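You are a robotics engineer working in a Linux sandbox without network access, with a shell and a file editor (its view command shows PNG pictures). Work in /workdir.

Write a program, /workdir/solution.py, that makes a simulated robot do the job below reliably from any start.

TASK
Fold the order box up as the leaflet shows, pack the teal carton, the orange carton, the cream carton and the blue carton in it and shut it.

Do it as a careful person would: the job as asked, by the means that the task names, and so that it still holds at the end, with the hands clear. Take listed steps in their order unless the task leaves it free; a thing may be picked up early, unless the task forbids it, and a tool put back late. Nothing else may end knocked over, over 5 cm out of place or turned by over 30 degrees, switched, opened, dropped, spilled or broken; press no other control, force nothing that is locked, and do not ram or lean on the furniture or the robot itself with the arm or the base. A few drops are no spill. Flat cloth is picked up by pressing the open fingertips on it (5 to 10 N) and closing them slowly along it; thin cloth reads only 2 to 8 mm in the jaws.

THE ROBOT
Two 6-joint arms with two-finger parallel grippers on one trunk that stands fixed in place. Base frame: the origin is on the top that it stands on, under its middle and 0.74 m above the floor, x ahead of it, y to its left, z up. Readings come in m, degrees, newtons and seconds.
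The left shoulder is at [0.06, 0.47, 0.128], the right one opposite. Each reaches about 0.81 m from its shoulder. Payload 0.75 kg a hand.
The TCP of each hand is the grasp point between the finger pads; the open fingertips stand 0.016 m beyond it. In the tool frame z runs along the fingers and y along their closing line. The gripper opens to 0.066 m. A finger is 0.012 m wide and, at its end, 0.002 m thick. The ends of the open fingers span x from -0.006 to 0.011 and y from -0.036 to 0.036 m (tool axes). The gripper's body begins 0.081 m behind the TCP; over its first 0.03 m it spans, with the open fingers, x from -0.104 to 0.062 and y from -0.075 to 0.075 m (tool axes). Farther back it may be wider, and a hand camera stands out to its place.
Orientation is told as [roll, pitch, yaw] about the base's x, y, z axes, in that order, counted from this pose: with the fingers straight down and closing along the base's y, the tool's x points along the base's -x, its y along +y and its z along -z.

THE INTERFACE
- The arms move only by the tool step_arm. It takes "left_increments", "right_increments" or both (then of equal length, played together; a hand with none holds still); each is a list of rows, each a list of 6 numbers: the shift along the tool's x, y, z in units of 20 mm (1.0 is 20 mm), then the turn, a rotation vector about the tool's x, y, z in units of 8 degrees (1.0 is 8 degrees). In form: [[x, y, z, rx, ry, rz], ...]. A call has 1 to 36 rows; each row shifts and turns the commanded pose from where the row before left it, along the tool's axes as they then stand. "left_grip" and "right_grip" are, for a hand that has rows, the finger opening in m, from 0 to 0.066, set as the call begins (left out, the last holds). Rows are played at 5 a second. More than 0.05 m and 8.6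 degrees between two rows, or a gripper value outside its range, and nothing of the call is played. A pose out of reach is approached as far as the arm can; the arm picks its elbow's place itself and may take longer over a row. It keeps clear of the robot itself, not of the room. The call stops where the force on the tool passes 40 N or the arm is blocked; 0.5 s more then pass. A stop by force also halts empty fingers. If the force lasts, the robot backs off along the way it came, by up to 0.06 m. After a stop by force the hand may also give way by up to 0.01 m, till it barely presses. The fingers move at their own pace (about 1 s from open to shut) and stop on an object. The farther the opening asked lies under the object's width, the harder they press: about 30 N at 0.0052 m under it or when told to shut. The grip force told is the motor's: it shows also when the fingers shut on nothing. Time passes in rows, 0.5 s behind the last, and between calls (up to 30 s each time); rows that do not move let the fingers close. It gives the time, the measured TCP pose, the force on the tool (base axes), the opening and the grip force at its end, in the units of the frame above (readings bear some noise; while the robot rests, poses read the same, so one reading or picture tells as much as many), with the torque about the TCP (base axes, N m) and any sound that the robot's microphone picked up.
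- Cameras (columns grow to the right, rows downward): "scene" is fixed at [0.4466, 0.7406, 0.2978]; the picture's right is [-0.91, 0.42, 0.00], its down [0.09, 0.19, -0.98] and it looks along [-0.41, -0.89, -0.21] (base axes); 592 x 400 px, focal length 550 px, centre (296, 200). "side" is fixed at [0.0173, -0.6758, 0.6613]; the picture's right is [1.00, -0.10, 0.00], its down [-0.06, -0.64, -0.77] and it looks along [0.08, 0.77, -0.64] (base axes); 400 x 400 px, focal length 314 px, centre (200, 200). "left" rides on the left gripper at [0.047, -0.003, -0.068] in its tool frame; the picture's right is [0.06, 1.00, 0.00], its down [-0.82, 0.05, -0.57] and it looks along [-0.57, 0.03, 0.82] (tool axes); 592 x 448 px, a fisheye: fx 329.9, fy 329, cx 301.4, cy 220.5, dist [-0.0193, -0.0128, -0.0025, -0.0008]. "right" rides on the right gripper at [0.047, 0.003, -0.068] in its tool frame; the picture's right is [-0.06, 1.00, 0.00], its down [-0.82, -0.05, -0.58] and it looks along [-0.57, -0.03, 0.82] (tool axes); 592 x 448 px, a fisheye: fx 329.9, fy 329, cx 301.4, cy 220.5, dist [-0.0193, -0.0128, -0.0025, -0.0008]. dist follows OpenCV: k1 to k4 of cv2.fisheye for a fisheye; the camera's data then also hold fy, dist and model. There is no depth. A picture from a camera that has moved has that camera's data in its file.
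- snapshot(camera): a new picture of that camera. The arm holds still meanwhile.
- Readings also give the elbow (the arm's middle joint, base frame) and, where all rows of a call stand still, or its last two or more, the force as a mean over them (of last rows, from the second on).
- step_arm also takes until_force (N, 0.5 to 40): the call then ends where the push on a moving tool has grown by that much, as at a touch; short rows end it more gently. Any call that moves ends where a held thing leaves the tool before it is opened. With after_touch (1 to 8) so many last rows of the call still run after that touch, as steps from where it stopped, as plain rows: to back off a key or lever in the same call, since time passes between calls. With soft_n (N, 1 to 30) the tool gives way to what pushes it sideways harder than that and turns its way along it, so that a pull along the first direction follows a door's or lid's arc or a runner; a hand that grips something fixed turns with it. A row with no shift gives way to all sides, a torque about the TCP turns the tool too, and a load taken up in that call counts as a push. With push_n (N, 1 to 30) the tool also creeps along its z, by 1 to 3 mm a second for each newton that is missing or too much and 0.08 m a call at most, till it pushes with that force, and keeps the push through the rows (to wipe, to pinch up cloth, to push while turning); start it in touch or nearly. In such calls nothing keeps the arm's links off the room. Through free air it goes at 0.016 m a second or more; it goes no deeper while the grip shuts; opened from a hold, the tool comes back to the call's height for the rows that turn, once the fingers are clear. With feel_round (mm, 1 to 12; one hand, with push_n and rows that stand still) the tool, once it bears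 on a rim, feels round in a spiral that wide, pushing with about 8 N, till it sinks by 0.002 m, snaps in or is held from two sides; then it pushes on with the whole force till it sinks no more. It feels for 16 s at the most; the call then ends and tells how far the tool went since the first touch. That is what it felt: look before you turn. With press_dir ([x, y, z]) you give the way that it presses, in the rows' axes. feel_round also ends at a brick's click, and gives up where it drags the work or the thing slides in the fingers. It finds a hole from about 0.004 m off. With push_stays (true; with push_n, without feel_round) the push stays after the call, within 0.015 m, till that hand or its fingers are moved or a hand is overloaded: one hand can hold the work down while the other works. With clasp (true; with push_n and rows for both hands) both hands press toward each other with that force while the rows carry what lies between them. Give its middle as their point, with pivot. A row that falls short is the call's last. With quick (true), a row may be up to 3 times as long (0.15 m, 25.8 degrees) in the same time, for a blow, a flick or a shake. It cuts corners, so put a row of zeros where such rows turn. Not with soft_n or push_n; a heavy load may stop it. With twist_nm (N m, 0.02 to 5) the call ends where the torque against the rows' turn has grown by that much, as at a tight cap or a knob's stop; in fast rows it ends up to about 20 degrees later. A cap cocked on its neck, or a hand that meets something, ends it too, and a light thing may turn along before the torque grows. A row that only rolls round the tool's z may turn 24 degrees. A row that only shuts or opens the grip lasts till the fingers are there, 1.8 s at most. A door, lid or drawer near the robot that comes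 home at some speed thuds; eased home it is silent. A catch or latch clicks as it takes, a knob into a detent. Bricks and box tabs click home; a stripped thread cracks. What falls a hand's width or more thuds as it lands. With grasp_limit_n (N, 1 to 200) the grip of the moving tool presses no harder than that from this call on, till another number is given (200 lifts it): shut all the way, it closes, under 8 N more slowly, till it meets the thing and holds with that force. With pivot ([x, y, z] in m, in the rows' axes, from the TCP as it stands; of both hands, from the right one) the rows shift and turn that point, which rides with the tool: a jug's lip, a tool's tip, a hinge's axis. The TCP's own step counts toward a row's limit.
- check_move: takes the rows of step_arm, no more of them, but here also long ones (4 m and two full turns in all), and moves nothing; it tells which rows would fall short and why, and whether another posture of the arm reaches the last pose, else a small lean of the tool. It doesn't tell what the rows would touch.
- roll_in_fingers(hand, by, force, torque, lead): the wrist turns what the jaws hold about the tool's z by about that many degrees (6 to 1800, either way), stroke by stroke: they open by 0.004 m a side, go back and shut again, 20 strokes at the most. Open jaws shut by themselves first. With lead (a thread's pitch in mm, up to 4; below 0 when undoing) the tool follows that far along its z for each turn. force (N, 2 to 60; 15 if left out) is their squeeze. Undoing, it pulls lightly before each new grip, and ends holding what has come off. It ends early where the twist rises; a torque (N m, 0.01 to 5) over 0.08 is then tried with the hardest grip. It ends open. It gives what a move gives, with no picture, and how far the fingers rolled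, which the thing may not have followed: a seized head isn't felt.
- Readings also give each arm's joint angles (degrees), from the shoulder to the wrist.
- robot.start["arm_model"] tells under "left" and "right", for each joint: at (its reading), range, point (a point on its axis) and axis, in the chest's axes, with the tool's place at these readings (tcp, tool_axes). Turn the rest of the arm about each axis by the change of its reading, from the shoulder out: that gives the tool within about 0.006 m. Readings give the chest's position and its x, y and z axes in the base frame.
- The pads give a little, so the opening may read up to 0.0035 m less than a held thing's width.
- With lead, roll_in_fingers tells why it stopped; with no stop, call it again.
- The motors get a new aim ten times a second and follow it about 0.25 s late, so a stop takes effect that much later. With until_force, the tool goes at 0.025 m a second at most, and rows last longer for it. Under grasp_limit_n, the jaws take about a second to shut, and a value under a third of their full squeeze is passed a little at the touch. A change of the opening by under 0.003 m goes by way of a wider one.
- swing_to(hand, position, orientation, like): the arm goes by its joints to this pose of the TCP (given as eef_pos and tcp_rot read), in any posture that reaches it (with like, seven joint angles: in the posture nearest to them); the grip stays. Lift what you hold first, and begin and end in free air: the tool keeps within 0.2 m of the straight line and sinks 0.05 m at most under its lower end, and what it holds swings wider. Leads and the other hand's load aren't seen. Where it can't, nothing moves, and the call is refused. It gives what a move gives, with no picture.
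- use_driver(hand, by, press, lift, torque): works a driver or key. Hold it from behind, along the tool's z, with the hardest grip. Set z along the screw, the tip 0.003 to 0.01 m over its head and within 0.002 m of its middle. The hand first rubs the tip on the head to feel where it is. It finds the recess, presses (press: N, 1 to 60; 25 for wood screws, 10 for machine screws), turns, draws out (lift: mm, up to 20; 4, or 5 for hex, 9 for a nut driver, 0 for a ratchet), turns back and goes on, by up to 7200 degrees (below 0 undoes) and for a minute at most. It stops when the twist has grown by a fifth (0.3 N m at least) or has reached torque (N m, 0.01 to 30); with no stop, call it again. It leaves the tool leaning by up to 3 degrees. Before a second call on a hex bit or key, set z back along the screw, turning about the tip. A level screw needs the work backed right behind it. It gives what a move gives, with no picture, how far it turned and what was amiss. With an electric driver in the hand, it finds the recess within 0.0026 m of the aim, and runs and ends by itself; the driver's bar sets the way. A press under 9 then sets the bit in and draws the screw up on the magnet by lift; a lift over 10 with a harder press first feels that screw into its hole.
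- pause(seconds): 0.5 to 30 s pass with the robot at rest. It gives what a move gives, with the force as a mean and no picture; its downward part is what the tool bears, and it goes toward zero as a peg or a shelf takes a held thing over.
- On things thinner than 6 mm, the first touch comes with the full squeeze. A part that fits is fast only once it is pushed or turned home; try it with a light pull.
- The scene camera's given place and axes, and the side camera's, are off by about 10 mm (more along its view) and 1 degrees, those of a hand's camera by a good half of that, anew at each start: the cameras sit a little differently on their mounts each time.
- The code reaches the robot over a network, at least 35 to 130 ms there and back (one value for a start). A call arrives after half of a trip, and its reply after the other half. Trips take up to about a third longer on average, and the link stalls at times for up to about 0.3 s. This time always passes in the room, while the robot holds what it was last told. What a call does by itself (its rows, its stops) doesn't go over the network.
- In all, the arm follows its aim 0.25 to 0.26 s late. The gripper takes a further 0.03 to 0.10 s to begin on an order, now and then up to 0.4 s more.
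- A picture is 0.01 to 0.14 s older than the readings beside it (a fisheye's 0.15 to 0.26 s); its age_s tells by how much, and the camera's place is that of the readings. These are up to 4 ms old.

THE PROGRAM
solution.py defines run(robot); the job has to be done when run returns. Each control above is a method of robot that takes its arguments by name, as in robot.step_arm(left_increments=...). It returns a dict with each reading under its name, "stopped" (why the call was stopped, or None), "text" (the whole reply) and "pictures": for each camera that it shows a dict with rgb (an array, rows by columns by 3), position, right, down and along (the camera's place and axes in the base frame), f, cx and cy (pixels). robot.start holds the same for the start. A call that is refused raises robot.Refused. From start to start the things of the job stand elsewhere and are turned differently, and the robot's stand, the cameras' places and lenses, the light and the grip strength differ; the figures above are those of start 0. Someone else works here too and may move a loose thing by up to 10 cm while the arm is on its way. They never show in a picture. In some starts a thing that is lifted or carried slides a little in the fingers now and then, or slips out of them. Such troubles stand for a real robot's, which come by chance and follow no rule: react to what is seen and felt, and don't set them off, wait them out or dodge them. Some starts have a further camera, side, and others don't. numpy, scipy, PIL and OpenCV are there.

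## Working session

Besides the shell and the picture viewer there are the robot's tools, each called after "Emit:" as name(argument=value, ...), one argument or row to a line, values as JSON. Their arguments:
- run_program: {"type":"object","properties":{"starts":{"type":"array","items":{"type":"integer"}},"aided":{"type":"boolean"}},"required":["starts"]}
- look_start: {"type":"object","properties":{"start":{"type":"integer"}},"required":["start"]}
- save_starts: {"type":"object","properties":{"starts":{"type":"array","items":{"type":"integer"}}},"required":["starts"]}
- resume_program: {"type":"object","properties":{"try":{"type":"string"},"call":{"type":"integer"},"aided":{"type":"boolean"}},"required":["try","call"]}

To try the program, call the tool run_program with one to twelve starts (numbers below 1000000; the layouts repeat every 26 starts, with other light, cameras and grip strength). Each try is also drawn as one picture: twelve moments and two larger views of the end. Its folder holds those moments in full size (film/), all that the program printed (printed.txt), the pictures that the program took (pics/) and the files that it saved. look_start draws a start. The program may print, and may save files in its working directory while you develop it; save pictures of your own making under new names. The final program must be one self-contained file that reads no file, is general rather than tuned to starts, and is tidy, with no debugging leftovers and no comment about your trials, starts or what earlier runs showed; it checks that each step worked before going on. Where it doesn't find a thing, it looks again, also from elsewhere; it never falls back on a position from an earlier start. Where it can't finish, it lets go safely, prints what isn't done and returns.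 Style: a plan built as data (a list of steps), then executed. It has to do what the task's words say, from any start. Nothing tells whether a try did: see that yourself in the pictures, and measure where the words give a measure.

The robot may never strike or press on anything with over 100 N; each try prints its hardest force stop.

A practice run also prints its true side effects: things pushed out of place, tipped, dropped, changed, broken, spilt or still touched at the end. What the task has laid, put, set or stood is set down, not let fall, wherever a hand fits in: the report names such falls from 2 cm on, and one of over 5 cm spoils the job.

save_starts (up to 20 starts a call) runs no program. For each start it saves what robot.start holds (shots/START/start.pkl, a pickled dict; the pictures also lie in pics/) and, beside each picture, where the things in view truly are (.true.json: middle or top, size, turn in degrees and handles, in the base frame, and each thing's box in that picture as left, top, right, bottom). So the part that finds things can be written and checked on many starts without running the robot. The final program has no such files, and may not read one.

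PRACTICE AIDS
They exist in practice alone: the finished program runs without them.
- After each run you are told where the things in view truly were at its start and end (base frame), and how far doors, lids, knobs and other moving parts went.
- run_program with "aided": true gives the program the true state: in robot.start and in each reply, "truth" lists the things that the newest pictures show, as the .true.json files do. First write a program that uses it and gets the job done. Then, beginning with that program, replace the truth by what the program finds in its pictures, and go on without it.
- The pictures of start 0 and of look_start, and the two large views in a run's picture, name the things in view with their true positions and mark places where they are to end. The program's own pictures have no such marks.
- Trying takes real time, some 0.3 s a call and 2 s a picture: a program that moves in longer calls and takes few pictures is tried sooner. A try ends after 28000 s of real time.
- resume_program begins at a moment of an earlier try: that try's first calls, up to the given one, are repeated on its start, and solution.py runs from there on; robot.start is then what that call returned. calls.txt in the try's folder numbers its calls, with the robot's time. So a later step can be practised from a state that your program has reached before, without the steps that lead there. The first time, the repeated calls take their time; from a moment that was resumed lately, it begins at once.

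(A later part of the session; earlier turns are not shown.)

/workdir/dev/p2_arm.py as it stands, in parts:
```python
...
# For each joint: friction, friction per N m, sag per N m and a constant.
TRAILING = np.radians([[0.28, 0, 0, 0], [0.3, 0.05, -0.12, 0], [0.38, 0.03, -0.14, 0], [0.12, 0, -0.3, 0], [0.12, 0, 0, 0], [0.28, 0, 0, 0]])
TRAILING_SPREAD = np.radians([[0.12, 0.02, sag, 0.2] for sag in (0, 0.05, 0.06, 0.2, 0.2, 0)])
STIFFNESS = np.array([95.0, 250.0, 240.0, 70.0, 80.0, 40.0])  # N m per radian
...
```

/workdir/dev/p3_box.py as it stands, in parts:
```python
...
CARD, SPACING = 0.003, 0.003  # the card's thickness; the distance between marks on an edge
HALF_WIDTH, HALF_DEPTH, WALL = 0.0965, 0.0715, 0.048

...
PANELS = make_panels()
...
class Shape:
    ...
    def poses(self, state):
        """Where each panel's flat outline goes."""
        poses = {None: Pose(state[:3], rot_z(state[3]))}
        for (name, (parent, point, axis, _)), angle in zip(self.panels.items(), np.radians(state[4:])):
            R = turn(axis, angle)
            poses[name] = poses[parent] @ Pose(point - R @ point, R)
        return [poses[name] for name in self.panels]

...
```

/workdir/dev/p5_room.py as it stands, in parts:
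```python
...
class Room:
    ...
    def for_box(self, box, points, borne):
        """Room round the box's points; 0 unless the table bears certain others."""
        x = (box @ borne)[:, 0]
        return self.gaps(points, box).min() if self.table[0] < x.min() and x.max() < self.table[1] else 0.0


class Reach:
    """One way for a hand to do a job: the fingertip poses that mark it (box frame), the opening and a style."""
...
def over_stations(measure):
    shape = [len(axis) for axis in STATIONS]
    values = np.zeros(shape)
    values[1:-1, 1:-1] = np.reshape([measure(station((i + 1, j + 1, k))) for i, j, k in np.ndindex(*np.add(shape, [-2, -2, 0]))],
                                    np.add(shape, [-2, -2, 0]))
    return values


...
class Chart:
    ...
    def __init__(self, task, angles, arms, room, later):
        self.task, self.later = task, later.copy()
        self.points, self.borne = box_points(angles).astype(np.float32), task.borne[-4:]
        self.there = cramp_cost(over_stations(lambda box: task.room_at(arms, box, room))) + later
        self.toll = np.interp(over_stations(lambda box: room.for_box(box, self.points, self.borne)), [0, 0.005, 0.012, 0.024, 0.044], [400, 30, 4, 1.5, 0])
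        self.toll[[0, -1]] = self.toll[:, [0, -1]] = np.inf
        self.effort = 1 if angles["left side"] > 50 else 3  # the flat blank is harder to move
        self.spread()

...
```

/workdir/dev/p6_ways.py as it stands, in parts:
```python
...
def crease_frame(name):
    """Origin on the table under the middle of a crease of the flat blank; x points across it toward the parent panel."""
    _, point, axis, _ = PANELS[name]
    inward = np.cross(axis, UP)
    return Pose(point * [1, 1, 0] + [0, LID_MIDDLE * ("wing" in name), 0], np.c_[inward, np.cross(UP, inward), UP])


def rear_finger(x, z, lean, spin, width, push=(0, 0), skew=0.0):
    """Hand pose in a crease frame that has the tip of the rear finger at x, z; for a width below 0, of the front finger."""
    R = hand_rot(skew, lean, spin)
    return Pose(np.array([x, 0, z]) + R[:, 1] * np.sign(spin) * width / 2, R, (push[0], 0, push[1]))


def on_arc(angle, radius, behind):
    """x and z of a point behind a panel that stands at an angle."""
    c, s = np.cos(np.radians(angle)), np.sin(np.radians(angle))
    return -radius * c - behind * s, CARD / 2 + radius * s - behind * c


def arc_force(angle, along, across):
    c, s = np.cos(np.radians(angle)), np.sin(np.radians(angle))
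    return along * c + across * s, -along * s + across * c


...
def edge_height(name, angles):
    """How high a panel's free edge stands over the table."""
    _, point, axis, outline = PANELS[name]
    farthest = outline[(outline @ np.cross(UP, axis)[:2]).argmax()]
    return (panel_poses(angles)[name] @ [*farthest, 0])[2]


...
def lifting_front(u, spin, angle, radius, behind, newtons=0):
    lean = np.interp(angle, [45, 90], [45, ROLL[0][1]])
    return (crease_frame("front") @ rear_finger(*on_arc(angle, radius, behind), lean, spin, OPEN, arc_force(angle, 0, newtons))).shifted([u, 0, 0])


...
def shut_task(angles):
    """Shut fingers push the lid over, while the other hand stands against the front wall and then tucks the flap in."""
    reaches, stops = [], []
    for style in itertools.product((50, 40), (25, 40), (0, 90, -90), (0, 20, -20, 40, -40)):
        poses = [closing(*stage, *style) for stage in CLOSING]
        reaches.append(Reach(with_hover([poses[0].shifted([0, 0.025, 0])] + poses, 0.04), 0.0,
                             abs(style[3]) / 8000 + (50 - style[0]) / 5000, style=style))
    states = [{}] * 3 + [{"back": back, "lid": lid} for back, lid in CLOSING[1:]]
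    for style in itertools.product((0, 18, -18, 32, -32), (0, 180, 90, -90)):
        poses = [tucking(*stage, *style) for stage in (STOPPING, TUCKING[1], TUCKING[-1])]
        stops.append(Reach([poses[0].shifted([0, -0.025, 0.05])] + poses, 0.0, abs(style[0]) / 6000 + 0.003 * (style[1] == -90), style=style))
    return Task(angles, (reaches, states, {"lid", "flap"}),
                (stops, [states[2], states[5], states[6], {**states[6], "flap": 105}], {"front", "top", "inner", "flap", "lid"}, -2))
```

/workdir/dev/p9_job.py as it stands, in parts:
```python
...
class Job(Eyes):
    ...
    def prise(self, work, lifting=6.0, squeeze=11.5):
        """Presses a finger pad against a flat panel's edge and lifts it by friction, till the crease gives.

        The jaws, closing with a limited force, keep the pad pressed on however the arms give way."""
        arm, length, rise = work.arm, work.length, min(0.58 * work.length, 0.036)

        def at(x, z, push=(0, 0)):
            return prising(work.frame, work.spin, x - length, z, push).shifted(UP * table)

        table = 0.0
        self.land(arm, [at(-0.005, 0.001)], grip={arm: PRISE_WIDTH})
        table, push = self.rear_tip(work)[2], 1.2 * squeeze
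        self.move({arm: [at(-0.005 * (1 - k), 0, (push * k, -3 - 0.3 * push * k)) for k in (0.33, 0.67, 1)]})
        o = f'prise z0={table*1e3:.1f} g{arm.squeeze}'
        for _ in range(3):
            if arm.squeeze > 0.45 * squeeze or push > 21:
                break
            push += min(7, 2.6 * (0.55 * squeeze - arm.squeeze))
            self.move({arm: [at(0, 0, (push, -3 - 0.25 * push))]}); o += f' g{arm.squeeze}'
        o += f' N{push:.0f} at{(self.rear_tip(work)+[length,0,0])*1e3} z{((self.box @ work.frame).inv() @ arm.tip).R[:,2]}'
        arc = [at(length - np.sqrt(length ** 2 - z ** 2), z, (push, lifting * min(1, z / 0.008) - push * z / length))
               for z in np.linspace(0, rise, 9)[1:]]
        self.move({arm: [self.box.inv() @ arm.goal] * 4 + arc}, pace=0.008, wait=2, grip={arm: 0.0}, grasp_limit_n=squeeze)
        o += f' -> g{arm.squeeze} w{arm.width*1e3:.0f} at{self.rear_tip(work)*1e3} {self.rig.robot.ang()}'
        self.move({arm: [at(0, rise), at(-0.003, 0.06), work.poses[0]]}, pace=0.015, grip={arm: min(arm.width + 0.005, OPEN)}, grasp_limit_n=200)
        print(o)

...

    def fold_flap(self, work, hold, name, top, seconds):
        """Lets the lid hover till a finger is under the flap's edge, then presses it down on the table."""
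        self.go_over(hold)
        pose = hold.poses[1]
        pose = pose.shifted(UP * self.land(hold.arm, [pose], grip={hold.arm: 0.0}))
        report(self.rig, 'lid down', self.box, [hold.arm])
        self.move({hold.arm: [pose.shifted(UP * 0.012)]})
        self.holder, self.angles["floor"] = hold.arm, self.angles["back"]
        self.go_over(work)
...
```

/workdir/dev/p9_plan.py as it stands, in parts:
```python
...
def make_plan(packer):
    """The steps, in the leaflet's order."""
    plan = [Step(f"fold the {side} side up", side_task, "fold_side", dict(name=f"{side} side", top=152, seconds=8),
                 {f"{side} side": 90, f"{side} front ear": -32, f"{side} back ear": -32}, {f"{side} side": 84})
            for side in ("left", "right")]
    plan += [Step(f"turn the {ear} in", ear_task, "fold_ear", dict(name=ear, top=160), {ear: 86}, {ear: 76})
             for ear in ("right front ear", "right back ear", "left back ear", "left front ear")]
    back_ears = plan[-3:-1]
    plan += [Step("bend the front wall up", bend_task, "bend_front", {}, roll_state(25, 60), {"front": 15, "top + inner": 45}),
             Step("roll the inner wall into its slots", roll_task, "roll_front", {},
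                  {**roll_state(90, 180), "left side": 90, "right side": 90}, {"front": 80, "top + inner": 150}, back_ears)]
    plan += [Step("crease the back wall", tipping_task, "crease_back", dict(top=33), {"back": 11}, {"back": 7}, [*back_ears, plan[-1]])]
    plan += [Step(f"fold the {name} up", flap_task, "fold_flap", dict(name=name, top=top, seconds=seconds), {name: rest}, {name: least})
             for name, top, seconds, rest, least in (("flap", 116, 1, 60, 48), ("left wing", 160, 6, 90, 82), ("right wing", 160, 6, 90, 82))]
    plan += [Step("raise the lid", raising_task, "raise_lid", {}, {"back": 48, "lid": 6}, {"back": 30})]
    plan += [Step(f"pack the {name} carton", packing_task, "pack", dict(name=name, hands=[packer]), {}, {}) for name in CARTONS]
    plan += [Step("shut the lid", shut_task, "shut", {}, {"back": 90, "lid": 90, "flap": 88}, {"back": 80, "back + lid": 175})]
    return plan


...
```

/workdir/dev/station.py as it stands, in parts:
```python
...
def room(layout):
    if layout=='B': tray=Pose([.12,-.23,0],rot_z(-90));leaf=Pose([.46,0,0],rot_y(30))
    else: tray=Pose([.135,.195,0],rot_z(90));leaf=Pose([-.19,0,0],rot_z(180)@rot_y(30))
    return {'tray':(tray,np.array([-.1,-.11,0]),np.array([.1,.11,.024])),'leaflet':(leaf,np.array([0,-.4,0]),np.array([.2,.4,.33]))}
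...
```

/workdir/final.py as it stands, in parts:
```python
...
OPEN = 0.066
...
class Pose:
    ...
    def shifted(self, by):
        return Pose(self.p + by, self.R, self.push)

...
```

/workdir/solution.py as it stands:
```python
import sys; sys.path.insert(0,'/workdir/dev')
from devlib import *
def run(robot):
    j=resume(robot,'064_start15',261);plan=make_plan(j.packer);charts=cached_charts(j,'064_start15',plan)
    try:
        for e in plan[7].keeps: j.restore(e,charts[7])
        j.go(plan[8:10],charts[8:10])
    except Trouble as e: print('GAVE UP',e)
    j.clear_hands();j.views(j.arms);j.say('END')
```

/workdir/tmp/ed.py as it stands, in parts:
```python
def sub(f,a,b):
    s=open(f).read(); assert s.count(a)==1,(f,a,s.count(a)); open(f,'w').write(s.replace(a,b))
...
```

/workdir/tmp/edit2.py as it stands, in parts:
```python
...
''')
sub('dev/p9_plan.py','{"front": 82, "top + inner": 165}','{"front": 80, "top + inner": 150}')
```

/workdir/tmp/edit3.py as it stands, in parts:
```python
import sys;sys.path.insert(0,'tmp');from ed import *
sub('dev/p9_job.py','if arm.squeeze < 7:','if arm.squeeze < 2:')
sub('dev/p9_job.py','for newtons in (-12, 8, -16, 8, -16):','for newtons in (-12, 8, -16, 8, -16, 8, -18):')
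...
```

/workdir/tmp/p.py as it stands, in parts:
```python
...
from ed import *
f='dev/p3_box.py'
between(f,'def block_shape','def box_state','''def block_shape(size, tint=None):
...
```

```bash
cd /workdir; grep -n "Refused\|self.robot\." dev/p*.py; python3 - <<'EOF'
import sys; sys.path.insert(0,'tmp')
from ed import *
sub('dev/p3_box.py',"HALF_WIDTH, HALF_DEPTH, WALL = 0.0965, 0.0715, 0.048","WALL = 0.048")
sub('dev/p2_arm.py',"TRAILING = np.radians([[0.28, 0, 0, 0], [0.3, 0.05, -0.12, 0], [0.38, 0.03, -0.14, 0], [0.12, 0, -0.3, 0], [0.12, 0, 0, 0], [0.28, 0, 0, 0]])",
 "TRAILING = np.radians([[0.28, 0, 0, 0], [0.3, 0.05, -0.12, 0], [0.38, 0.03, -0.14, 0],\n                       [0.12, 0, -0.3, 0], [0.12, 0, 0, 0], [0.28, 0, 0, 0]])")
sub('dev/p5_room.py',"        self.toll = np.interp(over_stations(lambda box: room.for_box(box, self.points, self.borne)), [0, 0.005, 0.012, 0.024, 0.044], [400, 30, 4, 1.5, 0])",
 "        clearance = over_stations(lambda box: room.for_box(box, self.points, self.borne))\n        self.toll = np.interp(clearance, [0, 0.005, 0.012, 0.024, 0.044], [400, 30, 4, 1.5, 0])")
sub('dev/p6_ways.py',"    _, point, axis, outline = PANELS[name]\n    farthest","    axis, outline = PANELS[name][2:]\n    farthest")
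sub('dev/p6_ways.py',"""    return (crease_frame("front") @ rear_finger(*on_arc(angle, radius, behind), lean, spin, OPEN, arc_force(angle, 0, newtons))).shifted([u, 0, 0])""",
 """    finger = rear_finger(*on_arc(angle, radius, behind), lean, spin, OPEN, arc_force(angle, 0, newtons))\n    return (crease_frame("front") @ finger).shifted([u, 0, 0])""")
sub('dev/p6_ways.py',"""        stops.append(Reach([poses[0].shifted([0, -0.025, 0.05])] + poses, 0.0, abs(style[0]) / 6000 + 0.003 * (style[1] == -90), style=style))""",
 """        cost = abs(style[0]) / 6000 + 0.003 * (style[1] == -90)\n        stops.append(Reach([poses[0].shifted([0, -0.025, 0.05])] + poses, 0.0, cost, style=style))""")
sub('dev/p9_job.py',"""work.poses[0]]}, pace=0.015, grip={arm: min(arm.width + 0.005, OPEN)}, grasp_limit_n=200)""","""work.poses[0]]},\n                  pace=0.015, grip={arm: min(arm.width + 0.005, OPEN)}, grasp_limit_n=200)""")
sub('dev/p9_job.py',"def fold_flap(self, work, hold, name, top, seconds):","def fold_flap(self, work, hold, top, seconds, **_):")
sub('dev/p9_plan.py',"""             for name, top, seconds, rest, least in (("flap", 116, 1, 60, 48), ("left wing", 160, 6, 90, 82), ("right wing", 160, 6, 90, 82))]""",
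"""             for name, top, seconds, rest, least in
             (("flap", 116, 1, 60, 48), ("left wing", 160, 6, 90, 82), ("right wing", 160, 6, 90, 82))]""")
EOF
grep -n "def fold_flap" -A32 dev/p9_job.py | grep -n "name"; sed -n 1,12p dev/p3_box.py; sed -n '/^def shut_task/,/^$/p' dev/p6_ways.py; python3 dev/build.py; python3 tmp/unused.py
```

```text
dev/p2_arm.py:179:        except self.robot.Refused as refusal:

# ---------------------------------------------------------------- the box
# Box frame: the origin lies under the middle of the floor, u (x) runs to the box's right, v (y) toward its lid.

CARD, SPACING = 0.003, 0.003  # the card's thickness; the distance between marks on an edge
WALL = 0.048


def mirrored(half):
    return half + [(-u, v) for u, v in half[::-1]]


def shut_task(angles):
    """Shut fingers push the lid over, while the other hand stands against the front wall and then tucks the flap in."""
    reaches, stops = [], []
    for style in itertools.product((50, 40), (25, 40), (0, 90, -90), (0, 20, -20, 40, -40)):
        poses = [closing(*stage, *style) for stage in CLOSING]
        reaches.append(Reach(with_hover([poses[0].shifted([0, 0.025, 0])] + poses, 0.04), 0.0,
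                             abs(style[3]) / 8000 + (50 - style[0]) / 5000, style=style))
    states = [{}] * 3 + [{"back": back, "lid": lid} for back, lid in CLOSING[1:]]
    for style in itertools.product((0, 18, -18, 32, -32), (0, 180, 90, -90)):
        poses = [tucking(*stage, *style) for stage in (STOPPING, TUCKING[1], TUCKING[-1])]
        cost = abs(style[0]) / 6000 + 0.003 * (style[1] == -90)
        stops.append(Reach([poses[0].shifted([0, -0.025, 0.05])] + poses, 0.0, cost, style=style))
    return Task(angles, (reaches, states, {"lid", "flap"}),
                (stops, [states[2], states[5], states[6], {**states[6], "flap": 105}], {"front", "top", "inner", "flap", "lid"}, -2))
2330 lines
const OUTLINE_ON_CARD
const CUT_ON_CARD
undefined []
>> 2244 print(f"{step.words}: {trouble}")
>> 2328 print(f"Stopped: {trouble}. Not done: {', '.join(step.words for step in plan) if plan else 'the whole job'}.")
```

```bash
cd /workdir; sed -n '/^class Rig/,$p' dev/p2_arm.py
```

```text
class Rig:
    """Both arms, moved through true fingertip poses."""

    def __init__(self, robot):
        self.robot = robot
        self.arms = {name: Arm(name, robot.start) for name in HANDS}
        self.clicks = 0

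    def call(self, control, **arguments):
        try:
            return getattr(self.robot, control)(**arguments)
        except self.robot.Refused as refusal:
            raise Trouble(f"the robot refuses: {refusal}") from None

    def take(self, reply):
        self.clicks += reply["text"].count("click")
        for arm in self.arms.values():
            arm.read(reply)
        return reply

    def move(self, paths, grip=None, pace=0.02, swing=6.0, wait=0, **options):
        """Leads each arm in paths through its list of poses, in step."""
        tips = {arm: [] for arm in paths}
        last = {arm: arm.goal for arm in paths}
        for i in range(max(len(path) for path in paths.values())):
            aims = {arm: path[min(i, len(path) - 1)] for arm, path in paths.items()}
            gaps = np.array([[*last[arm].gap(aims[arm]), np.linalg.norm(aims[arm].push - last[arm].push),
                              np.ptp(arm.joints_along(last[arm], aims[arm]), axis=0).max()] for arm in paths])
            count = max(1, int(np.ceil((gaps / [pace, swing, 6.5, 0.18]).max() - 1e-6)))
            for arm in paths:
                tips[arm] += [last[arm].toward(aims[arm], k / count) for k in range(1, count + 1)]
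            last = aims
        plans = {arm: arm.commands_for(tips[arm] + [last[arm]] * wait) for arm in paths}
        for first in range(0, len(next(iter(plans.values()))), 32):
            self.play({arm: plan[first:first + 32] for arm, plan in plans.items()}, grip or {}, options)

    def play(self, plans, grip, options):
        """Sends one call. A card that slips from between the fingers ends it early; the rest is then sent anew."""
        call = dict(options)
        runs = {arm: [arm.command] + [arm.chain(row[3])[0] for row in plan] for arm, plan in plans.items()}
        gaps = np.array([[a.gap(b) for a, b in zip(run, run[1:])] for run in runs.values()])
        counts = (gaps / [0.049, 8.5]).max(axis=(0, 2)).astype(int) + 1
        for arm, run in runs.items():
            aims = [a.toward(b, k / count) for a, b, count in zip(run, run[1:], counts) for k in range(count)] + run[-1:]
            steps = [a.inv() @ b for a, b in zip(aims, aims[1:])]
            call[arm.name + "_increments"] = [np.r_[step.p / 0.02, np.degrees(log_rot(step.R)) / 8].tolist() for step in steps]
            if arm in grip:
                call[arm.name + "_grip"] = float(grip[arm])
        reply = self.call("step_arm", **call)
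        for arm, plan in plans.items():
            arm.command, (arm.goal, arm.q_goal, arm.way, arm.q_command) = runs[arm][-1], plan[-1]
        self.take(reply)
        slipped = re.search(r"row (\d+).*held thing left", reply["stopped"] or "")
        if slipped and not any(len(arm.load) for arm in plans):
            rest = {arm: plan[np.searchsorted(np.cumsum(counts[:-1]), int(slipped[1])):] for arm, plan in plans.items()}
            for arm in self.arms.values():
                arm.command = arm.reading
                rest.setdefault(arm, [(arm.goal, arm.q_goal, arm.way, arm.q_command)] * max(map(len, rest.values())))
            return self.play(rest, grip, options)
        if reply["stopped"] or "out of reach" in reply["text"]:
            for arm in self.arms.values() if reply["stopped"] else plans:
                arm.resync()
            raise Trouble(f"a move was cut short: {reply['stopped']}") if reply["stopped"] else Barred("a place is out of reach")
        for arm in plans:
            if np.abs(arm.q - arm.q_goal).max() > 0.2:
                arm.q_goal = arm.joints_for(arm.goal, arm.q, arm.way)

    def swing_to(self, arm, command):
        """Sends an arm through free air to a joint command; from then on, its commanded pose is a known one.

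        A wide swing is sent in parts, since the robot would pick a way of its own for it."""
        joints = np.linspace(arm.q, command, 9)
        way = np.array([arm.chain(q)[0].p for q in joints])
        if gaps_to_rod(way, way[0], way[-1] + 1e-6, 0.14).max() > 0 or way[:, 2].min() < way[[0, -1], 2].min() - 0.035:
            self.swing_to(arm, max(joints[3:6], key=lambda q: abs(q[4])))
            return self.swing_to(arm, command)
        aim = arm.chain(command)[0]
        angles = Rotation.from_matrix(aim.R @ DOWN).as_euler("xyz", degrees=True)
        try:
            reply = self.take(self.call("swing_to", hand=arm.name, position=aim.p.tolist(), orientation=angles.tolist(),
                                        like=np.insert(np.degrees(command), 2, 0).tolist()))
        except Trouble as trouble:
            print('   !!', trouble)
            rows = np.linspace(arm.q_command, command, 2 + int(np.abs(command - arm.q_command).max() / 0.07))[1:]
            for first in range(0, len(rows), 12):
                self.play({arm: [(arm.goal, q, arm.way, q) for q in rows[first:first + 12]]}, {}, {})
            return
        if reply["stopped"] or np.abs(arm.q - command).max() > 0.2:
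            for each in self.arms.values():
                each.resync()
            raise Trouble(f"the {arm.name} arm did not arrive: {reply['stopped']}")
        arm.command, arm.q_command = aim, command

    def sync(self, arm):
        arm.resync()
        self.swing_to(arm, arm.q + arm.lead(arm.q, np.zeros(6)))

    def swing(self, arm, tip, q):
        """Goes by the joints to a fingertip pose, in the posture nearest to q."""
        q = arm.joints_for(tip, q, arm.way)
        way = np.where(np.abs(q - arm.q) > 0.02, np.sign(q - arm.q), arm.way)
        self.swing_to(arm, q + arm.lead(q, way))
        arm.goal, arm.q_goal, arm.way = tip, q, way

    def pause(self, seconds):
        self.take(self.call("pause", seconds=seconds))

    def picture(self, camera):
        return self.call("snapshot", camera=camera)["pictures"][camera]
```

```bash
cd /workdir; cp final.py solution.py; cp final.py dev/final_066.py; python3 -c "import solution; print('ok')"
```

```text
ok
```

Emit:
run_program(
  starts=[300,301,302,303,304,305,306,307,308,309,310,311],
)

```text
start 300: the program ran to its end; ended at 895 s after 544 calls; force stops 1, the hardest at 40 N; side effects: none; picture: runs/066_start300/film.png
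truly, at the start (base frame, m): order box middle [0.153, 0.02, 0.002], turned -81.0 degrees; teal carton middle [0.079, -0.21, 0.014], turned -85.0 degrees; order box inside top [0.155, 0.02, 0.003], turned -81.0 degrees; orange carton middle [0.081, -0.29, 0.013], turned -91.0 degrees; cream carton middle [0.172, -0.207, 0.013], turned -91.0 degrees; blue carton middle [0.174, -0.287, 0.014], turned -85.0 degrees; picking tray middle [0.128, -0.249, 0.006], turned -88.0 degrees; order box leaflet middle [0.587, -0.1, 0.133], turned -89.0 degrees; order box left lid wing middle [0.322, 0.159, 0.002], turned to 0.0 degrees (shut 90.0, open 0.0); order box right back ear middle [0.267, -0.084, 0.002], turned to 0.0 degrees (shut 90.0, open 0.0); order box right lid wing middle [0.358, -0.058, 0.002], turned to 0.0 degrees (shut 90.0, open 0.0); order box right side middle [0.173, -0.099, 0.002], turned to 0.0 degrees (shut 90.0, open 0.0); order box left back ear middle [0.228, 0.154, 0.002], turned to 0.0 degrees (shut 90.0, open 0.0)
truly, at the end (base frame, m): order box middle [0.319, -0.056, 0.002], turned 11.0 degrees; teal carton middle [0.288, -0.086, 0.013], turned -79.0 degrees; order box inside top [0.319, -0.055, 0.003], turned 11.0 degrees; orange carton middle [0.361, -0.072, 0.012], turned -79.0 degrees; cream carton middle [0.35, -0.008, 0.012], turned -79.0 degrees; blue carton middle [0.277, -0.024, 0.013], turned -79.0 degrees; picking tray middle [0.128, -0.249, 0.006], turned -88.0 degrees; order box left front ear middle [0.266, -0.136, 0.025], turned to 89.6 degrees (shut 90.0, open 0.0); order box wall top middle [0.332, -0.124, 0.05], turned to 87.3 degrees (shut 90.0, open 0.0); order box front wall middle [0.333, -0.127, 0.026], turned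 to 89.4 degrees (shut 90.0, open 0.0); order box inner wall middle [0.331, -0.12, 0.026], turned to 91.8 degrees (shut 90.0, open 0.0); order box lid flap middle [0.331, -0.115, 0.028], turned to 86.4 degrees (shut 90.0, open 0.0); order box right front ear middle [0.398, -0.111, 0.026], turned to 89.6 degrees (shut 90.0, open 0.0); order box left side middle [0.225, -0.074, 0.026], turned to 90.4 degrees (shut 90.0, open 0.0); order box left lid wing middle [0.229, -0.069, 0.031], turned to 93.0 degrees (shut 90.0, open 0.0); order box lid middle [0.318, -0.049, 0.049], turned to 93.2 degrees (shut 90.0, open 0.0)
truly, parts that move: order box left lid wing turns from 90 (shut) to 0 (open) degrees: 0 at the start, 0 to 158.3 on the way, 93 at the end; order box right back ear turns from 90 (shut) to 0 (open) degrees: 0 at the start, -43.2 to 154.4 on the way, 89.4 at the end; order box right lid wing turns from 90 (shut) to 0 (open) degrees: 0 at the start, 0 to 167.9 on the way, 98.2 at the end; order box right side turns from 90 (shut) to 0 (open) degrees: 0 at the start, 0 to 150.4 on the way, 89.1 at the end; order box left back ear turns from 90 (shut) to 0 (open) degrees: 0 at the start, -61.8 to 156.9 on the way, 89.4 at the end; order box left side turns from 90 (shut) to 0 (open) degrees: 0 at the start, 0 to 155.6 on the way, 90.4 at the end; order box right front ear turns from 90 (shut) to 0 (open) degrees: -0 at the start, -43.2 to 158.3 on the way, 89.6 at the end; order box left front ear turns from 90 (shut) to 0 (open) degrees: -0 at the start, -61.9 to 159.6 on the way, 89.6 at the end
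turn the left front ear in: a move was cut short: stopped in row 1 (left hand): the force on the tool passed its limit at 40 N (the readings are from after the stop); the commanded pose is now the measured one

start 301: the program ran to its end; ended at 896 s after 532 calls; force stops 0; side effects: none; picture: runs/066_start301/film.png
truly, at the start (base frame, m): order box middle [0.189, 0.057, 0.002], turned -104.0 degrees; teal carton middle [0.08, -0.203, 0.014], turned -98.0 degrees; order box inside top [0.19, 0.056, 0.003], turned -104.0 degrees; orange carton middle [0.064, -0.281, 0.013], turned -104.0 degrees; cream carton middle [0.171, -0.221, 0.013], turned -104.0 degrees; blue carton middle [0.156, -0.3, 0.014], turned -98.0 degrees; picking tray middle [0.119, -0.252, 0.006], turned -101.0 degrees; order box left back ear middle [0.311, 0.15, 0.002], turned to 0.0 degrees (shut 90.0, open 0.0); order box right lid wing middle [0.345, -0.096, 0.002], turned to 0.0 degrees (shut 90.0, open 0.0); order box left side middle [0.218, 0.174, 0.002], turned to 0.0 degrees (shut 90.0, open 0.0); order box right back ear middle [0.251, -0.083, 0.002], turned to 0.0 degrees (shut 90.0, open 0.0); order box leaflet middle [0.58, 0.132, 0.133], turned -82.0 degrees; order box left lid wing middle [0.399, 0.117, 0.002], turned to 0.0 degrees (shut 90.0, open 0.0); order box right side middle [0.159, -0.06, 0.002], turned to 0.0 degrees (shut 90.0, open 0.0); order box left front ear middle [0.124, 0.198, 0.002], turned to -0.0 degrees (shut 90.0, open 0.0)
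truly, at the end (base frame, m): order box middle [0.364, -0.081, 0.002], turned 59.0 degrees; teal carton middle [0.368, -0.125, 0.013], turned -30.0 degrees; order box inside top [0.363, -0.081, 0.003], turned 59.0 degrees; orange carton middle [0.401, -0.064, 0.012], turned -31.0 degrees; cream carton middle [0.351, -0.028, 0.012], turned 149.0 degrees; blue carton middle [0.313, -0.094, 0.013], turned 150.0 degrees; picking tray middle [0.119, -0.251, 0.006], turned -101.0 degrees; order box left side middle [0.315, -0.164, 0.026], turned to 89.3 degrees (shut 90.0, open 0.0); order box left lid wing middle [0.314, -0.158, 0.031], turned to 90.6 degrees (shut 90.0, open 0.0); order box left front ear middle [0.388, -0.175, 0.026], turned to 89.6 degrees (shut 90.0, open 0.0); order box left back ear middle [0.27, -0.106, 0.026], turned to 89.4 degrees (shut 90.0, open 0.0); order box wall top middle [0.423, -0.117, 0.05], turned to 89.3 degrees (shut 90.0, open 0.0); order box lid flap middle [0.416, -0.112, 0.028], turned to 86.4 degrees (shut 90.0, open 0.0); order box front wall middle [0.426, -0.118, 0.026], turned to 89.4 degrees (shut 90.0, open 0.0); order box inner wall middle [0.42, -0.115, 0.026], turned to 89.8 degrees (shut 90.0, open 0.0); order box lid middle [0.358, -0.078, 0.049], turned to 93.2 degrees (shut 90.0, open 0.0)
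truly, parts that move: order box left back ear turns from 90 (shut) to 0 (open) degrees: 0 at the start, -60.1 to 155.5 on the way, 89.4 at the end; order box right lid wing turns from 90 (shut) to 0 (open) degrees: 0 at the start, 0 to 156 on the way, 91.5 at the end; order box left side turns from 90 (shut) to 0 (open) degrees: 0 at the start, 0 to 155.1 on the way, 89.3 at the end; order box right back ear turns from 90 (shut) to 0 (open) degrees: 0 at the start, -51.5 to 156.3 on the way, 89.4 at the end; order box left lid wing turns from 90 (shut) to 0 (open) degrees: 0 at the start, 0 to 154.4 on the way, 90.6 at the end; order box right side turns from 90 (shut) to 0 (open) degrees: 0 at the start, 0 to 152.6 on the way, 89.2 at the end; order box left front ear turns from 90 (shut) to 0 (open) degrees: -0 at the start, -60.1 to 159.6 on the way, 89.6 at the end; order box front wall turns from 90 (shut) to 0 (open) degrees: -0 at the start, -0.1 to 90.6 on the way, 89.4 at the end

start 302: the program ran to its end; ended at 960 s after 560 calls; force stops 0; side effects: none; picture: runs/066_start302/film.png
truly, at the start (base frame, m): order box middle [0.172, -0.137, 0.002], turned 108.0 degrees; teal carton middle [0.179, 0.178, 0.014], turned 97.0 degrees; order box inside top [0.171, -0.137, 0.003], turned 108.0 degrees; orange carton middle [0.173, 0.257, 0.013], turned 91.0 degrees; cream carton middle [0.086, 0.171, 0.013], turned 91.0 degrees; blue carton middle [0.08, 0.25, 0.014], turned 97.0 degrees; order box inner wall middle [0.315, -0.09, 0.002], turned to -0.0 degrees (shut 90.0, open 0.0); order box wall top middle [0.29, -0.099, 0.002], turned to -0.0 degrees (shut 90.0, open 0.0); order box front wall middle [0.264, -0.107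, 0.002], turned to -0.0 degrees (shut 90.0, open 0.0); order box right front ear middle [0.228, 0.008, 0.002], turned to -0.0 degrees (shut 90.0, open 0.0); order box left front ear middle [0.302, -0.221, 0.002], turned to -0.0 degrees (shut 90.0, open 0.0); order box right side middle [0.135, -0.022, 0.002], turned to 0.0 degrees (shut 90.0, open 0.0); order box left side middle [0.21, -0.251, 0.002], turned to 0.0 degrees (shut 90.0, open 0.0); picking tray middle [0.128, 0.214, 0.006], turned 94.0 degrees; order box back wall middle [0.081, -0.166, 0.002], turned to -0.0 degrees (shut 90.0, open 0.0); order box right back ear middle [0.045, -0.051, 0.002], turned to 0.0 degrees (shut 90.0, open 0.0)
truly, at the end (base frame, m): order box middle [0.205, -0.082, 0.002], turned -163.0 degrees; teal carton middle [0.233, -0.047, 0.013], turned 108.0 degrees; order box inside top [0.205, -0.083, 0.003], turned -163.0 degrees; orange carton middle [0.163, -0.07, 0.012], turned -73.0 degrees; cream carton middle [0.183, -0.131, 0.012], turned 108.0 degrees; blue carton middle [0.252, -0.107, 0.013], turned 107.0 degrees; order box back wall middle [0.227, -0.151, 0.026], turned to 87.5 degrees (shut 90.0, open 0.0); picking tray middle [0.128, 0.214, 0.006], turned 94.0 degrees; order box right back ear middle [0.159, -0.168, 0.025], turned to 89.4 degrees (shut 90.0, open 0.0); order box left back ear middle [0.292, -0.126, 0.026], turned to 89.4 degrees (shut 90.0, open 0.0); order box lid middle [0.207, -0.089, 0.048], turned to 94.0 degrees (shut 90.0, open 0.0); order box right lid wing middle [0.119, -0.113, 0.03], turned to 91.8 degrees (shut 90.0, open 0.0); order box right side middle [0.113, -0.111, 0.026], turned to 90.5 degrees (shut 90.0, open 0.0); order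 box left lid wing middle [0.294, -0.059, 0.03], turned to 91.6 degrees (shut 90.0, open 0.0); order box left side middle [0.297, -0.053, 0.026], turned to 89.4 degrees (shut 90.0, open 0.0); order box wall top middle [0.184, -0.016, 0.05], turned to 87.2 degrees (shut 90.0, open 0.0)
truly, parts that move: order box inner wall turns from 90 (shut) to 0 (open) degrees: -0 at the start, -0 to 135.2 on the way, 91.9 at the end; order box wall top turns from 90 (shut) to 0 (open) degrees: -0 at the start, -0 to 89.1 on the way, 87.2 at the end; order box front wall turns from 90 (shut) to 0 (open) degrees: -0 at the start, -0.2 to 90.6 on the way, 89.4 at the end; order box right front ear turns from 90 (shut) to 0 (open) degrees: -0 at the start, -63.9 to 153.8 on the way, 89.6 at the end; order box left front ear turns from 90 (shut) to 0 (open) degrees: -0 at the start, -44.9 to 153.5 on the way, 89.6 at the end; order box right side turns from 90 (shut) to 0 (open) degrees: 0 at the start, 0 to 156.3 on the way, 90.5 at the end; order box left side turns from 90 (shut) to 0 (open) degrees: 0 at the start, 0 to 150.7 on the way, 89.4 at the end; order box back wall turns from 90 (shut) to 0 (open) degrees: -0 at the start, -1.4 to 90.5 on the way, 87.5 at the end

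start 303: the program ran to its end; ended at 1015 s after 604 calls; force stops 0; side effects: none; picture: runs/066_start303/film.png
truly, at the start (base frame, m): order box middle [0.163, -0.058, 0.002], turned 92.0 degrees; teal carton middle [0.176, 0.147, 0.014], turned 85.0 degrees; order box inside top [0.162, -0.058, 0.003], turned 92.0 degrees; orange carton middle [0.187, 0.226, 0.013], turned 79.0 degrees; cream carton middle [0.084, 0.159, 0.013], turned 79.0 degrees; blue carton middle [0.095, 0.239, 0.014], turned 85.0 degrees; order box left front ear middle [0.265, -0.175, 0.002], turned to -0.0 degrees (shut 90.0, open 0.0); order box left side middle [0.168, -0.179, 0.002], turned to 0.0 degrees (shut 90.0, open 0.0)
truly, at the end (base frame, m): order box middle [0.222, -0.06, 0.002], turned -157.0 degrees; teal carton middle [0.244, -0.025, 0.013], turned 112.0 degrees; order box inside top [0.222, -0.062, 0.003], turned -157.0 degrees; orange carton middle [0.18, -0.054, 0.012], turned -68.0 degrees; cream carton middle [0.202, -0.111, 0.012], turned 113.0 degrees; blue carton middle [0.273, -0.081, 0.013], turned 114.0 degrees; order box right back ear middle [0.184, -0.15, 0.026], turned to 89.5 degrees (shut 90.0, open 0.0); picking tray middle [0.134, 0.193, 0.006], turned 82.0 degrees; order box back wall middle [0.25, -0.127, 0.026], turned to 87.5 degrees (shut 90.0, open 0.0); order box left back ear middle [0.313, -0.096, 0.026], turned to 89.4 degrees (shut 90.0, open 0.0); order box lid middle [0.225, -0.066, 0.048], turned to 94.1 degrees (shut 90.0, open 0.0); order box right lid wing middle [0.14, -0.099, 0.03], turned to 95.9 degrees (shut 90.0, open 0.0); order box right side middle [0.133, -0.097, 0.026], turned to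 89.5 degrees (shut 90.0, open 0.0); order box left lid wing middle [0.308, -0.029, 0.029], turned to 91.0 degrees (shut 90.0, open 0.0); order box left front ear middle [0.258, 0.029, 0.026], turned to 89.6 degrees (shut 90.0, open 0.0); order box left side middle [0.311, -0.023, 0.026], turned to 89.5 degrees (shut 90.0, open 0.0)
truly, parts that move: order box left front ear turns from 90 (shut) to 0 (open) degrees: -0 at the start, -61.4 to 155.7 on the way, 89.6 at the end; order box left side turns from 90 (shut) to 0 (open) degrees: 0 at the start, 0 to 155.4 on the way, 89.5 at the end; order box left back ear turns from 90 (shut) to 0 (open) degrees: 0 at the start, -61.3 to 154.6 on the way, 89.4 at the end; order box right side turns from 90 (shut) to 0 (open) degrees: 0 at the start, 0 to 154 on the way, 89.5 at the end; order box right front ear turns from 90 (shut) to 0 (open) degrees: -0 at the start, -56.4 to 154.6 on the way, 89.6 at the end; order box front wall turns from 90 (shut) to 0 (open) degrees: -0 at the start, -0 to 90.7 on the way, 89.4 at the end; order box wall top turns from 90 (shut) to 0 (open) degrees: -0 at the start, -0 to 89 on the way, 86.9 at the end; order box inner wall turns from 90 (shut) to 0 (open) degrees: -0 at the start, -0 to 133.4 on the way, 92.2 at the end

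start 304: the program ran to its end; ended at 878 s after 523 calls; force stops 0; side effects: none; picture: runs/066_start304/film.png
truly, at the start (base frame, m): order box middle [0.106, 0.151, 0.002], turned -87.0 degrees; teal carton middle [0.083, -0.141, 0.014], turned -97.0 degrees; order box inside top [0.108, 0.151, 0.003], turned -87.0 degrees; orange carton middle [0.07, -0.219, 0.013], turned -103.0 degrees; cream carton middle [0.175, -0.156, 0.013], turned -103.0 degrees; blue carton middle [0.161, -0.235, 0.014], turned -97.0 degrees; order box right lid wing middle [0.301, 0.052, 0.002], turned to 0.0 degrees (shut 90.0, open 0.0); order box right back ear middle [0.208, 0.036, 0.002], turned to 0.0 degrees (shut 90.0, open 0.0); order box lid flap middle [0.378, 0.166, 0.002], turned to 0.0 degrees (shut 90.0, open 0.0); order box lid middle [0.292, 0.161, 0.002], turned to -0.0 degrees (shut 90.0, open 0.0); order box back wall middle [0.202, 0.156, 0.002], turned to -0.0 degrees (shut 90.0, open 0.0); order box leaflet middle [0.606, 0.111, 0.133], turned -107.0 degrees; order box right side middle [0.113, 0.03, 0.002], turned to 0.0 degrees (shut 90.0, open 0.0); order box left lid wing middle [0.289, 0.271, 0.002], turned to 0.0 degrees (shut 90.0, open 0.0); picking tray middle [0.124, -0.188, 0.006], turned -100.0 degrees; order box left back ear middle [0.194, 0.277, 0.002], turned to 0.0 degrees (shut 90.0, open 0.0)
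truly, at the end (base frame, m): order box middle [0.345, -0.091, 0.002], turned 11.0 degrees; teal carton middle [0.313, -0.123, 0.013], turned -80.0 degrees; order box inside top [0.344, -0.089, 0.003], turned 11.0 degrees; orange carton middle [0.385, -0.107, 0.012], turned -79.0 degrees; cream carton middle [0.374, -0.045, 0.012], turned 100.0 degrees; blue carton middle [0.302, -0.06, 0.013], turned -80.0 degrees; order box left front ear middle [0.291, -0.17, 0.026], turned to 89.6 degrees (shut 90.0, open 0.0); order box wall top middle [0.357, -0.158, 0.05], turned to 86.2 degrees (shut 90.0, open 0.0); order box front wall middle [0.358, -0.161, 0.026], turned to 89.4 degrees (shut 90.0, open 0.0); order box inner wall middle [0.357, -0.154, 0.026], turned to 93.0 degrees (shut 90.0, open 0.0); order box lid flap middle [0.356, -0.15, 0.025], turned to 84.9 degrees (shut 90.0, open 0.0); picking tray middle [0.124, -0.189, 0.006], turned -100.0 degrees; order box right front ear middle [0.423, -0.145, 0.026], turned to 89.6 degrees (shut 90.0, open 0.0); order box left side middle [0.25, -0.108, 0.026], turned to 89.6 degrees (shut 90.0, open 0.0); order box left lid wing middle [0.254, -0.103, 0.029], turned to 93.5 degrees (shut 90.0, open 0.0); order box lid middle [0.343, -0.084, 0.047], turned to 94.7 degrees (shut 90.0, open 0.0)
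truly, parts that move: order box right lid wing turns from 90 (shut) to 0 (open) degrees: 0 at the start, 0 to 164.5 on the way, 95.9 at the end; order box right back ear turns from 90 (shut) to 0 (open) degrees: 0 at the start, -42.2 to 148.5 on the way, 89.5 at the end; order box lid flap turns from 90 (shut) to 0 (open) degrees: 0 at the start, 0 to 108.8 on the way, 84.9 at the end; order box lid turns from 90 (shut) to 0 (open) degrees: -0 at the start, -0.8 to 94.7 on the way, 94.7 at the end; order box back wall turns from 90 (shut) to 0 (open) degrees: -0 at the start, -1.3 to 90.5 on the way, 87.5 at the end; order box right side turns from 90 (shut) to 0 (open) degrees: 0 at the start, 0 to 150.1 on the way, 89.6 at the end; order box left lid wing turns from 90 (shut) to 0 (open) degrees: 0 at the start, 0 to 159.4 on the way, 93.5 at the end; order box left back ear turns from 90 (shut) to 0 (open) degrees: 0 at the start, -60.5 to 154.3 on the way, 89.4 at the end

start 305: the program ran to its end; ended at 984 s after 588 calls; force stops 0; side effects: none; picture: runs/066_start305/film.png
truly, at the start (base frame, m): order box middle [0.121, 0.146, 0.002], turned -88.0 degrees; teal carton middle [0.024, -0.15, 0.014], turned -102.0 degrees; order box inside top [0.123, 0.147, 0.003], turned -88.0 degrees; orange carton middle [0.002, -0.227, 0.013], turned -108.0 degrees; cream carton middle [0.113, -0.175, 0.013], turned -108.0 degrees; blue carton middle [0.092, -0.252, 0.014], turned -102.0 degrees; order box left lid wing middle [0.307, 0.262, 0.002], turned to 0.0 degrees (shut 90.0, open 0.0); order box left back ear middle [0.213, 0.27, 0.002], turned to 0.0 degrees (shut 90.0, open 0.0); picking tray middle [0.059, -0.202, 0.006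], turned -105.0 degrees; order box lid flap middle [0.394, 0.155, 0.002], turned to 0.0 degrees (shut 90.0, open 0.0); order box lid middle [0.308, 0.152, 0.002], turned to 0.0 degrees (shut 90.0, open 0.0); order box left side middle [0.118, 0.267, 0.002], turned to 0.0 degrees (shut 90.0, open 0.0); order box back wall middle [0.217, 0.149, 0.002], turned to -0.0 degrees (shut 90.0, open 0.0)
truly, at the end (base frame, m): order box middle [0.267, -0.046, 0.002], turned 9.0 degrees; teal carton middle [0.234, -0.076, 0.013], turned -80.0 degrees; order box inside top [0.266, -0.045, 0.003], turned 9.0 degrees; orange carton middle [0.306, -0.061, 0.012], turned -80.0 degrees; cream carton middle [0.298, -0.001, 0.012], turned 99.0 degrees; blue carton middle [0.225, -0.014, 0.013], turned 99.0 degrees; order box wall top middle [0.277, -0.114, 0.05], turned to 87.4 degrees (shut 90.0, open 0.0); order box front wall middle [0.278, -0.117, 0.026], turned to 89.4 degrees (shut 90.0, open 0.0); order box left front ear middle [0.211, -0.124, 0.026], turned to 89.6 degrees (shut 90.0, open 0.0); order box inner wall middle [0.277, -0.11, 0.026], turned to 91.7 degrees (shut 90.0, open 0.0); order box lid flap middle [0.276, -0.106, 0.028], turned to 86.5 degrees (shut 90.0, open 0.0); order box right front ear middle [0.344, -0.103, 0.026], turned to 89.6 degrees (shut 90.0, open 0.0); picking tray middle [0.059, -0.201, 0.006], turned -105.0 degrees; order box lid middle [0.265, -0.039, 0.049], turned to 93.2 degrees (shut 90.0, open 0.0); order box left side middle [0.171, -0.062, 0.026], turned to 89.7 degrees (shut 90.0, open 0.0); order box left lid wing middle [0.175, -0.057, 0.031], turned to 91.5 degrees (shut 90.0, open 0.0)
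truly, parts that move: order box left lid wing turns from 90 (shut) to 0 (open) degrees: 0 at the start, 0 to 157.1 on the way, 91.5 at the end; order box left back ear turns from 90 (shut) to 0 (open) degrees: 0 at the start, -56.5 to 153.1 on the way, 89.4 at the end; order box lid flap turns from 90 (shut) to 0 (open) degrees: 0 at the start, 0 to 112.4 on the way, 86.5 at the end; order box lid turns from 90 (shut) to 0 (open) degrees: 0 at the start, -0.9 to 93.2 on the way, 93.2 at the end; order box left side turns from 90 (shut) to 0 (open) degrees: 0 at the start, 0 to 154 on the way, 89.7 at the end; order box back wall turns from 90 (shut) to 0 (open) degrees: -0 at the start, -3.2 to 90.5 on the way, 87.4 at the end; order box left front ear turns from 90 (shut) to 0 (open) degrees: -0 at the start, -56.5 to 160.3 on the way, 89.6 at the end; order box front wall turns from 90 (shut) to 0 (open) degrees: -0 at the start, -0.2 to 90.6 on the way, 89.4 at the end
fold the left wing up: a place is out of reach

start 306: the program ran to its end; ended at 996 s after 598 calls; force stops 0; side effects: none; picture: runs/066_start306/film.png
truly, at the start (base frame, m): order box middle [0.134, -0.085, 0.002], turned 90.0 degrees; teal carton middle [0.162, 0.141, 0.014], turned 71.0 degrees; order box inside top [0.132, -0.085, 0.003], turned 90.0 degrees; orange carton middle [0.192, 0.215, 0.013], turned 65.0 degrees; cream carton middle [0.076, 0.175, 0.013], turned 65.0 degrees; blue carton middle [0.105, 0.25, 0.014], turned 71.0 degrees; order box left front ear middle [0.232, -0.205, 0.002], turned to -0.0 degrees (shut 90.0, open 0.0); picking tray middle [0.132, 0.196, 0.006], turned 68.0 degrees; order box left side middle [0.135, -0.206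, 0.002], turned to 0.0 degrees (shut 90.0, open 0.0); order box right front ear middle [0.231, 0.036, 0.002], turned to -0.0 degrees (shut 90.0, open 0.0); order box inner wall middle [0.284, -0.084, 0.002], turned to 0.0 degrees (shut 90.0, open 0.0)
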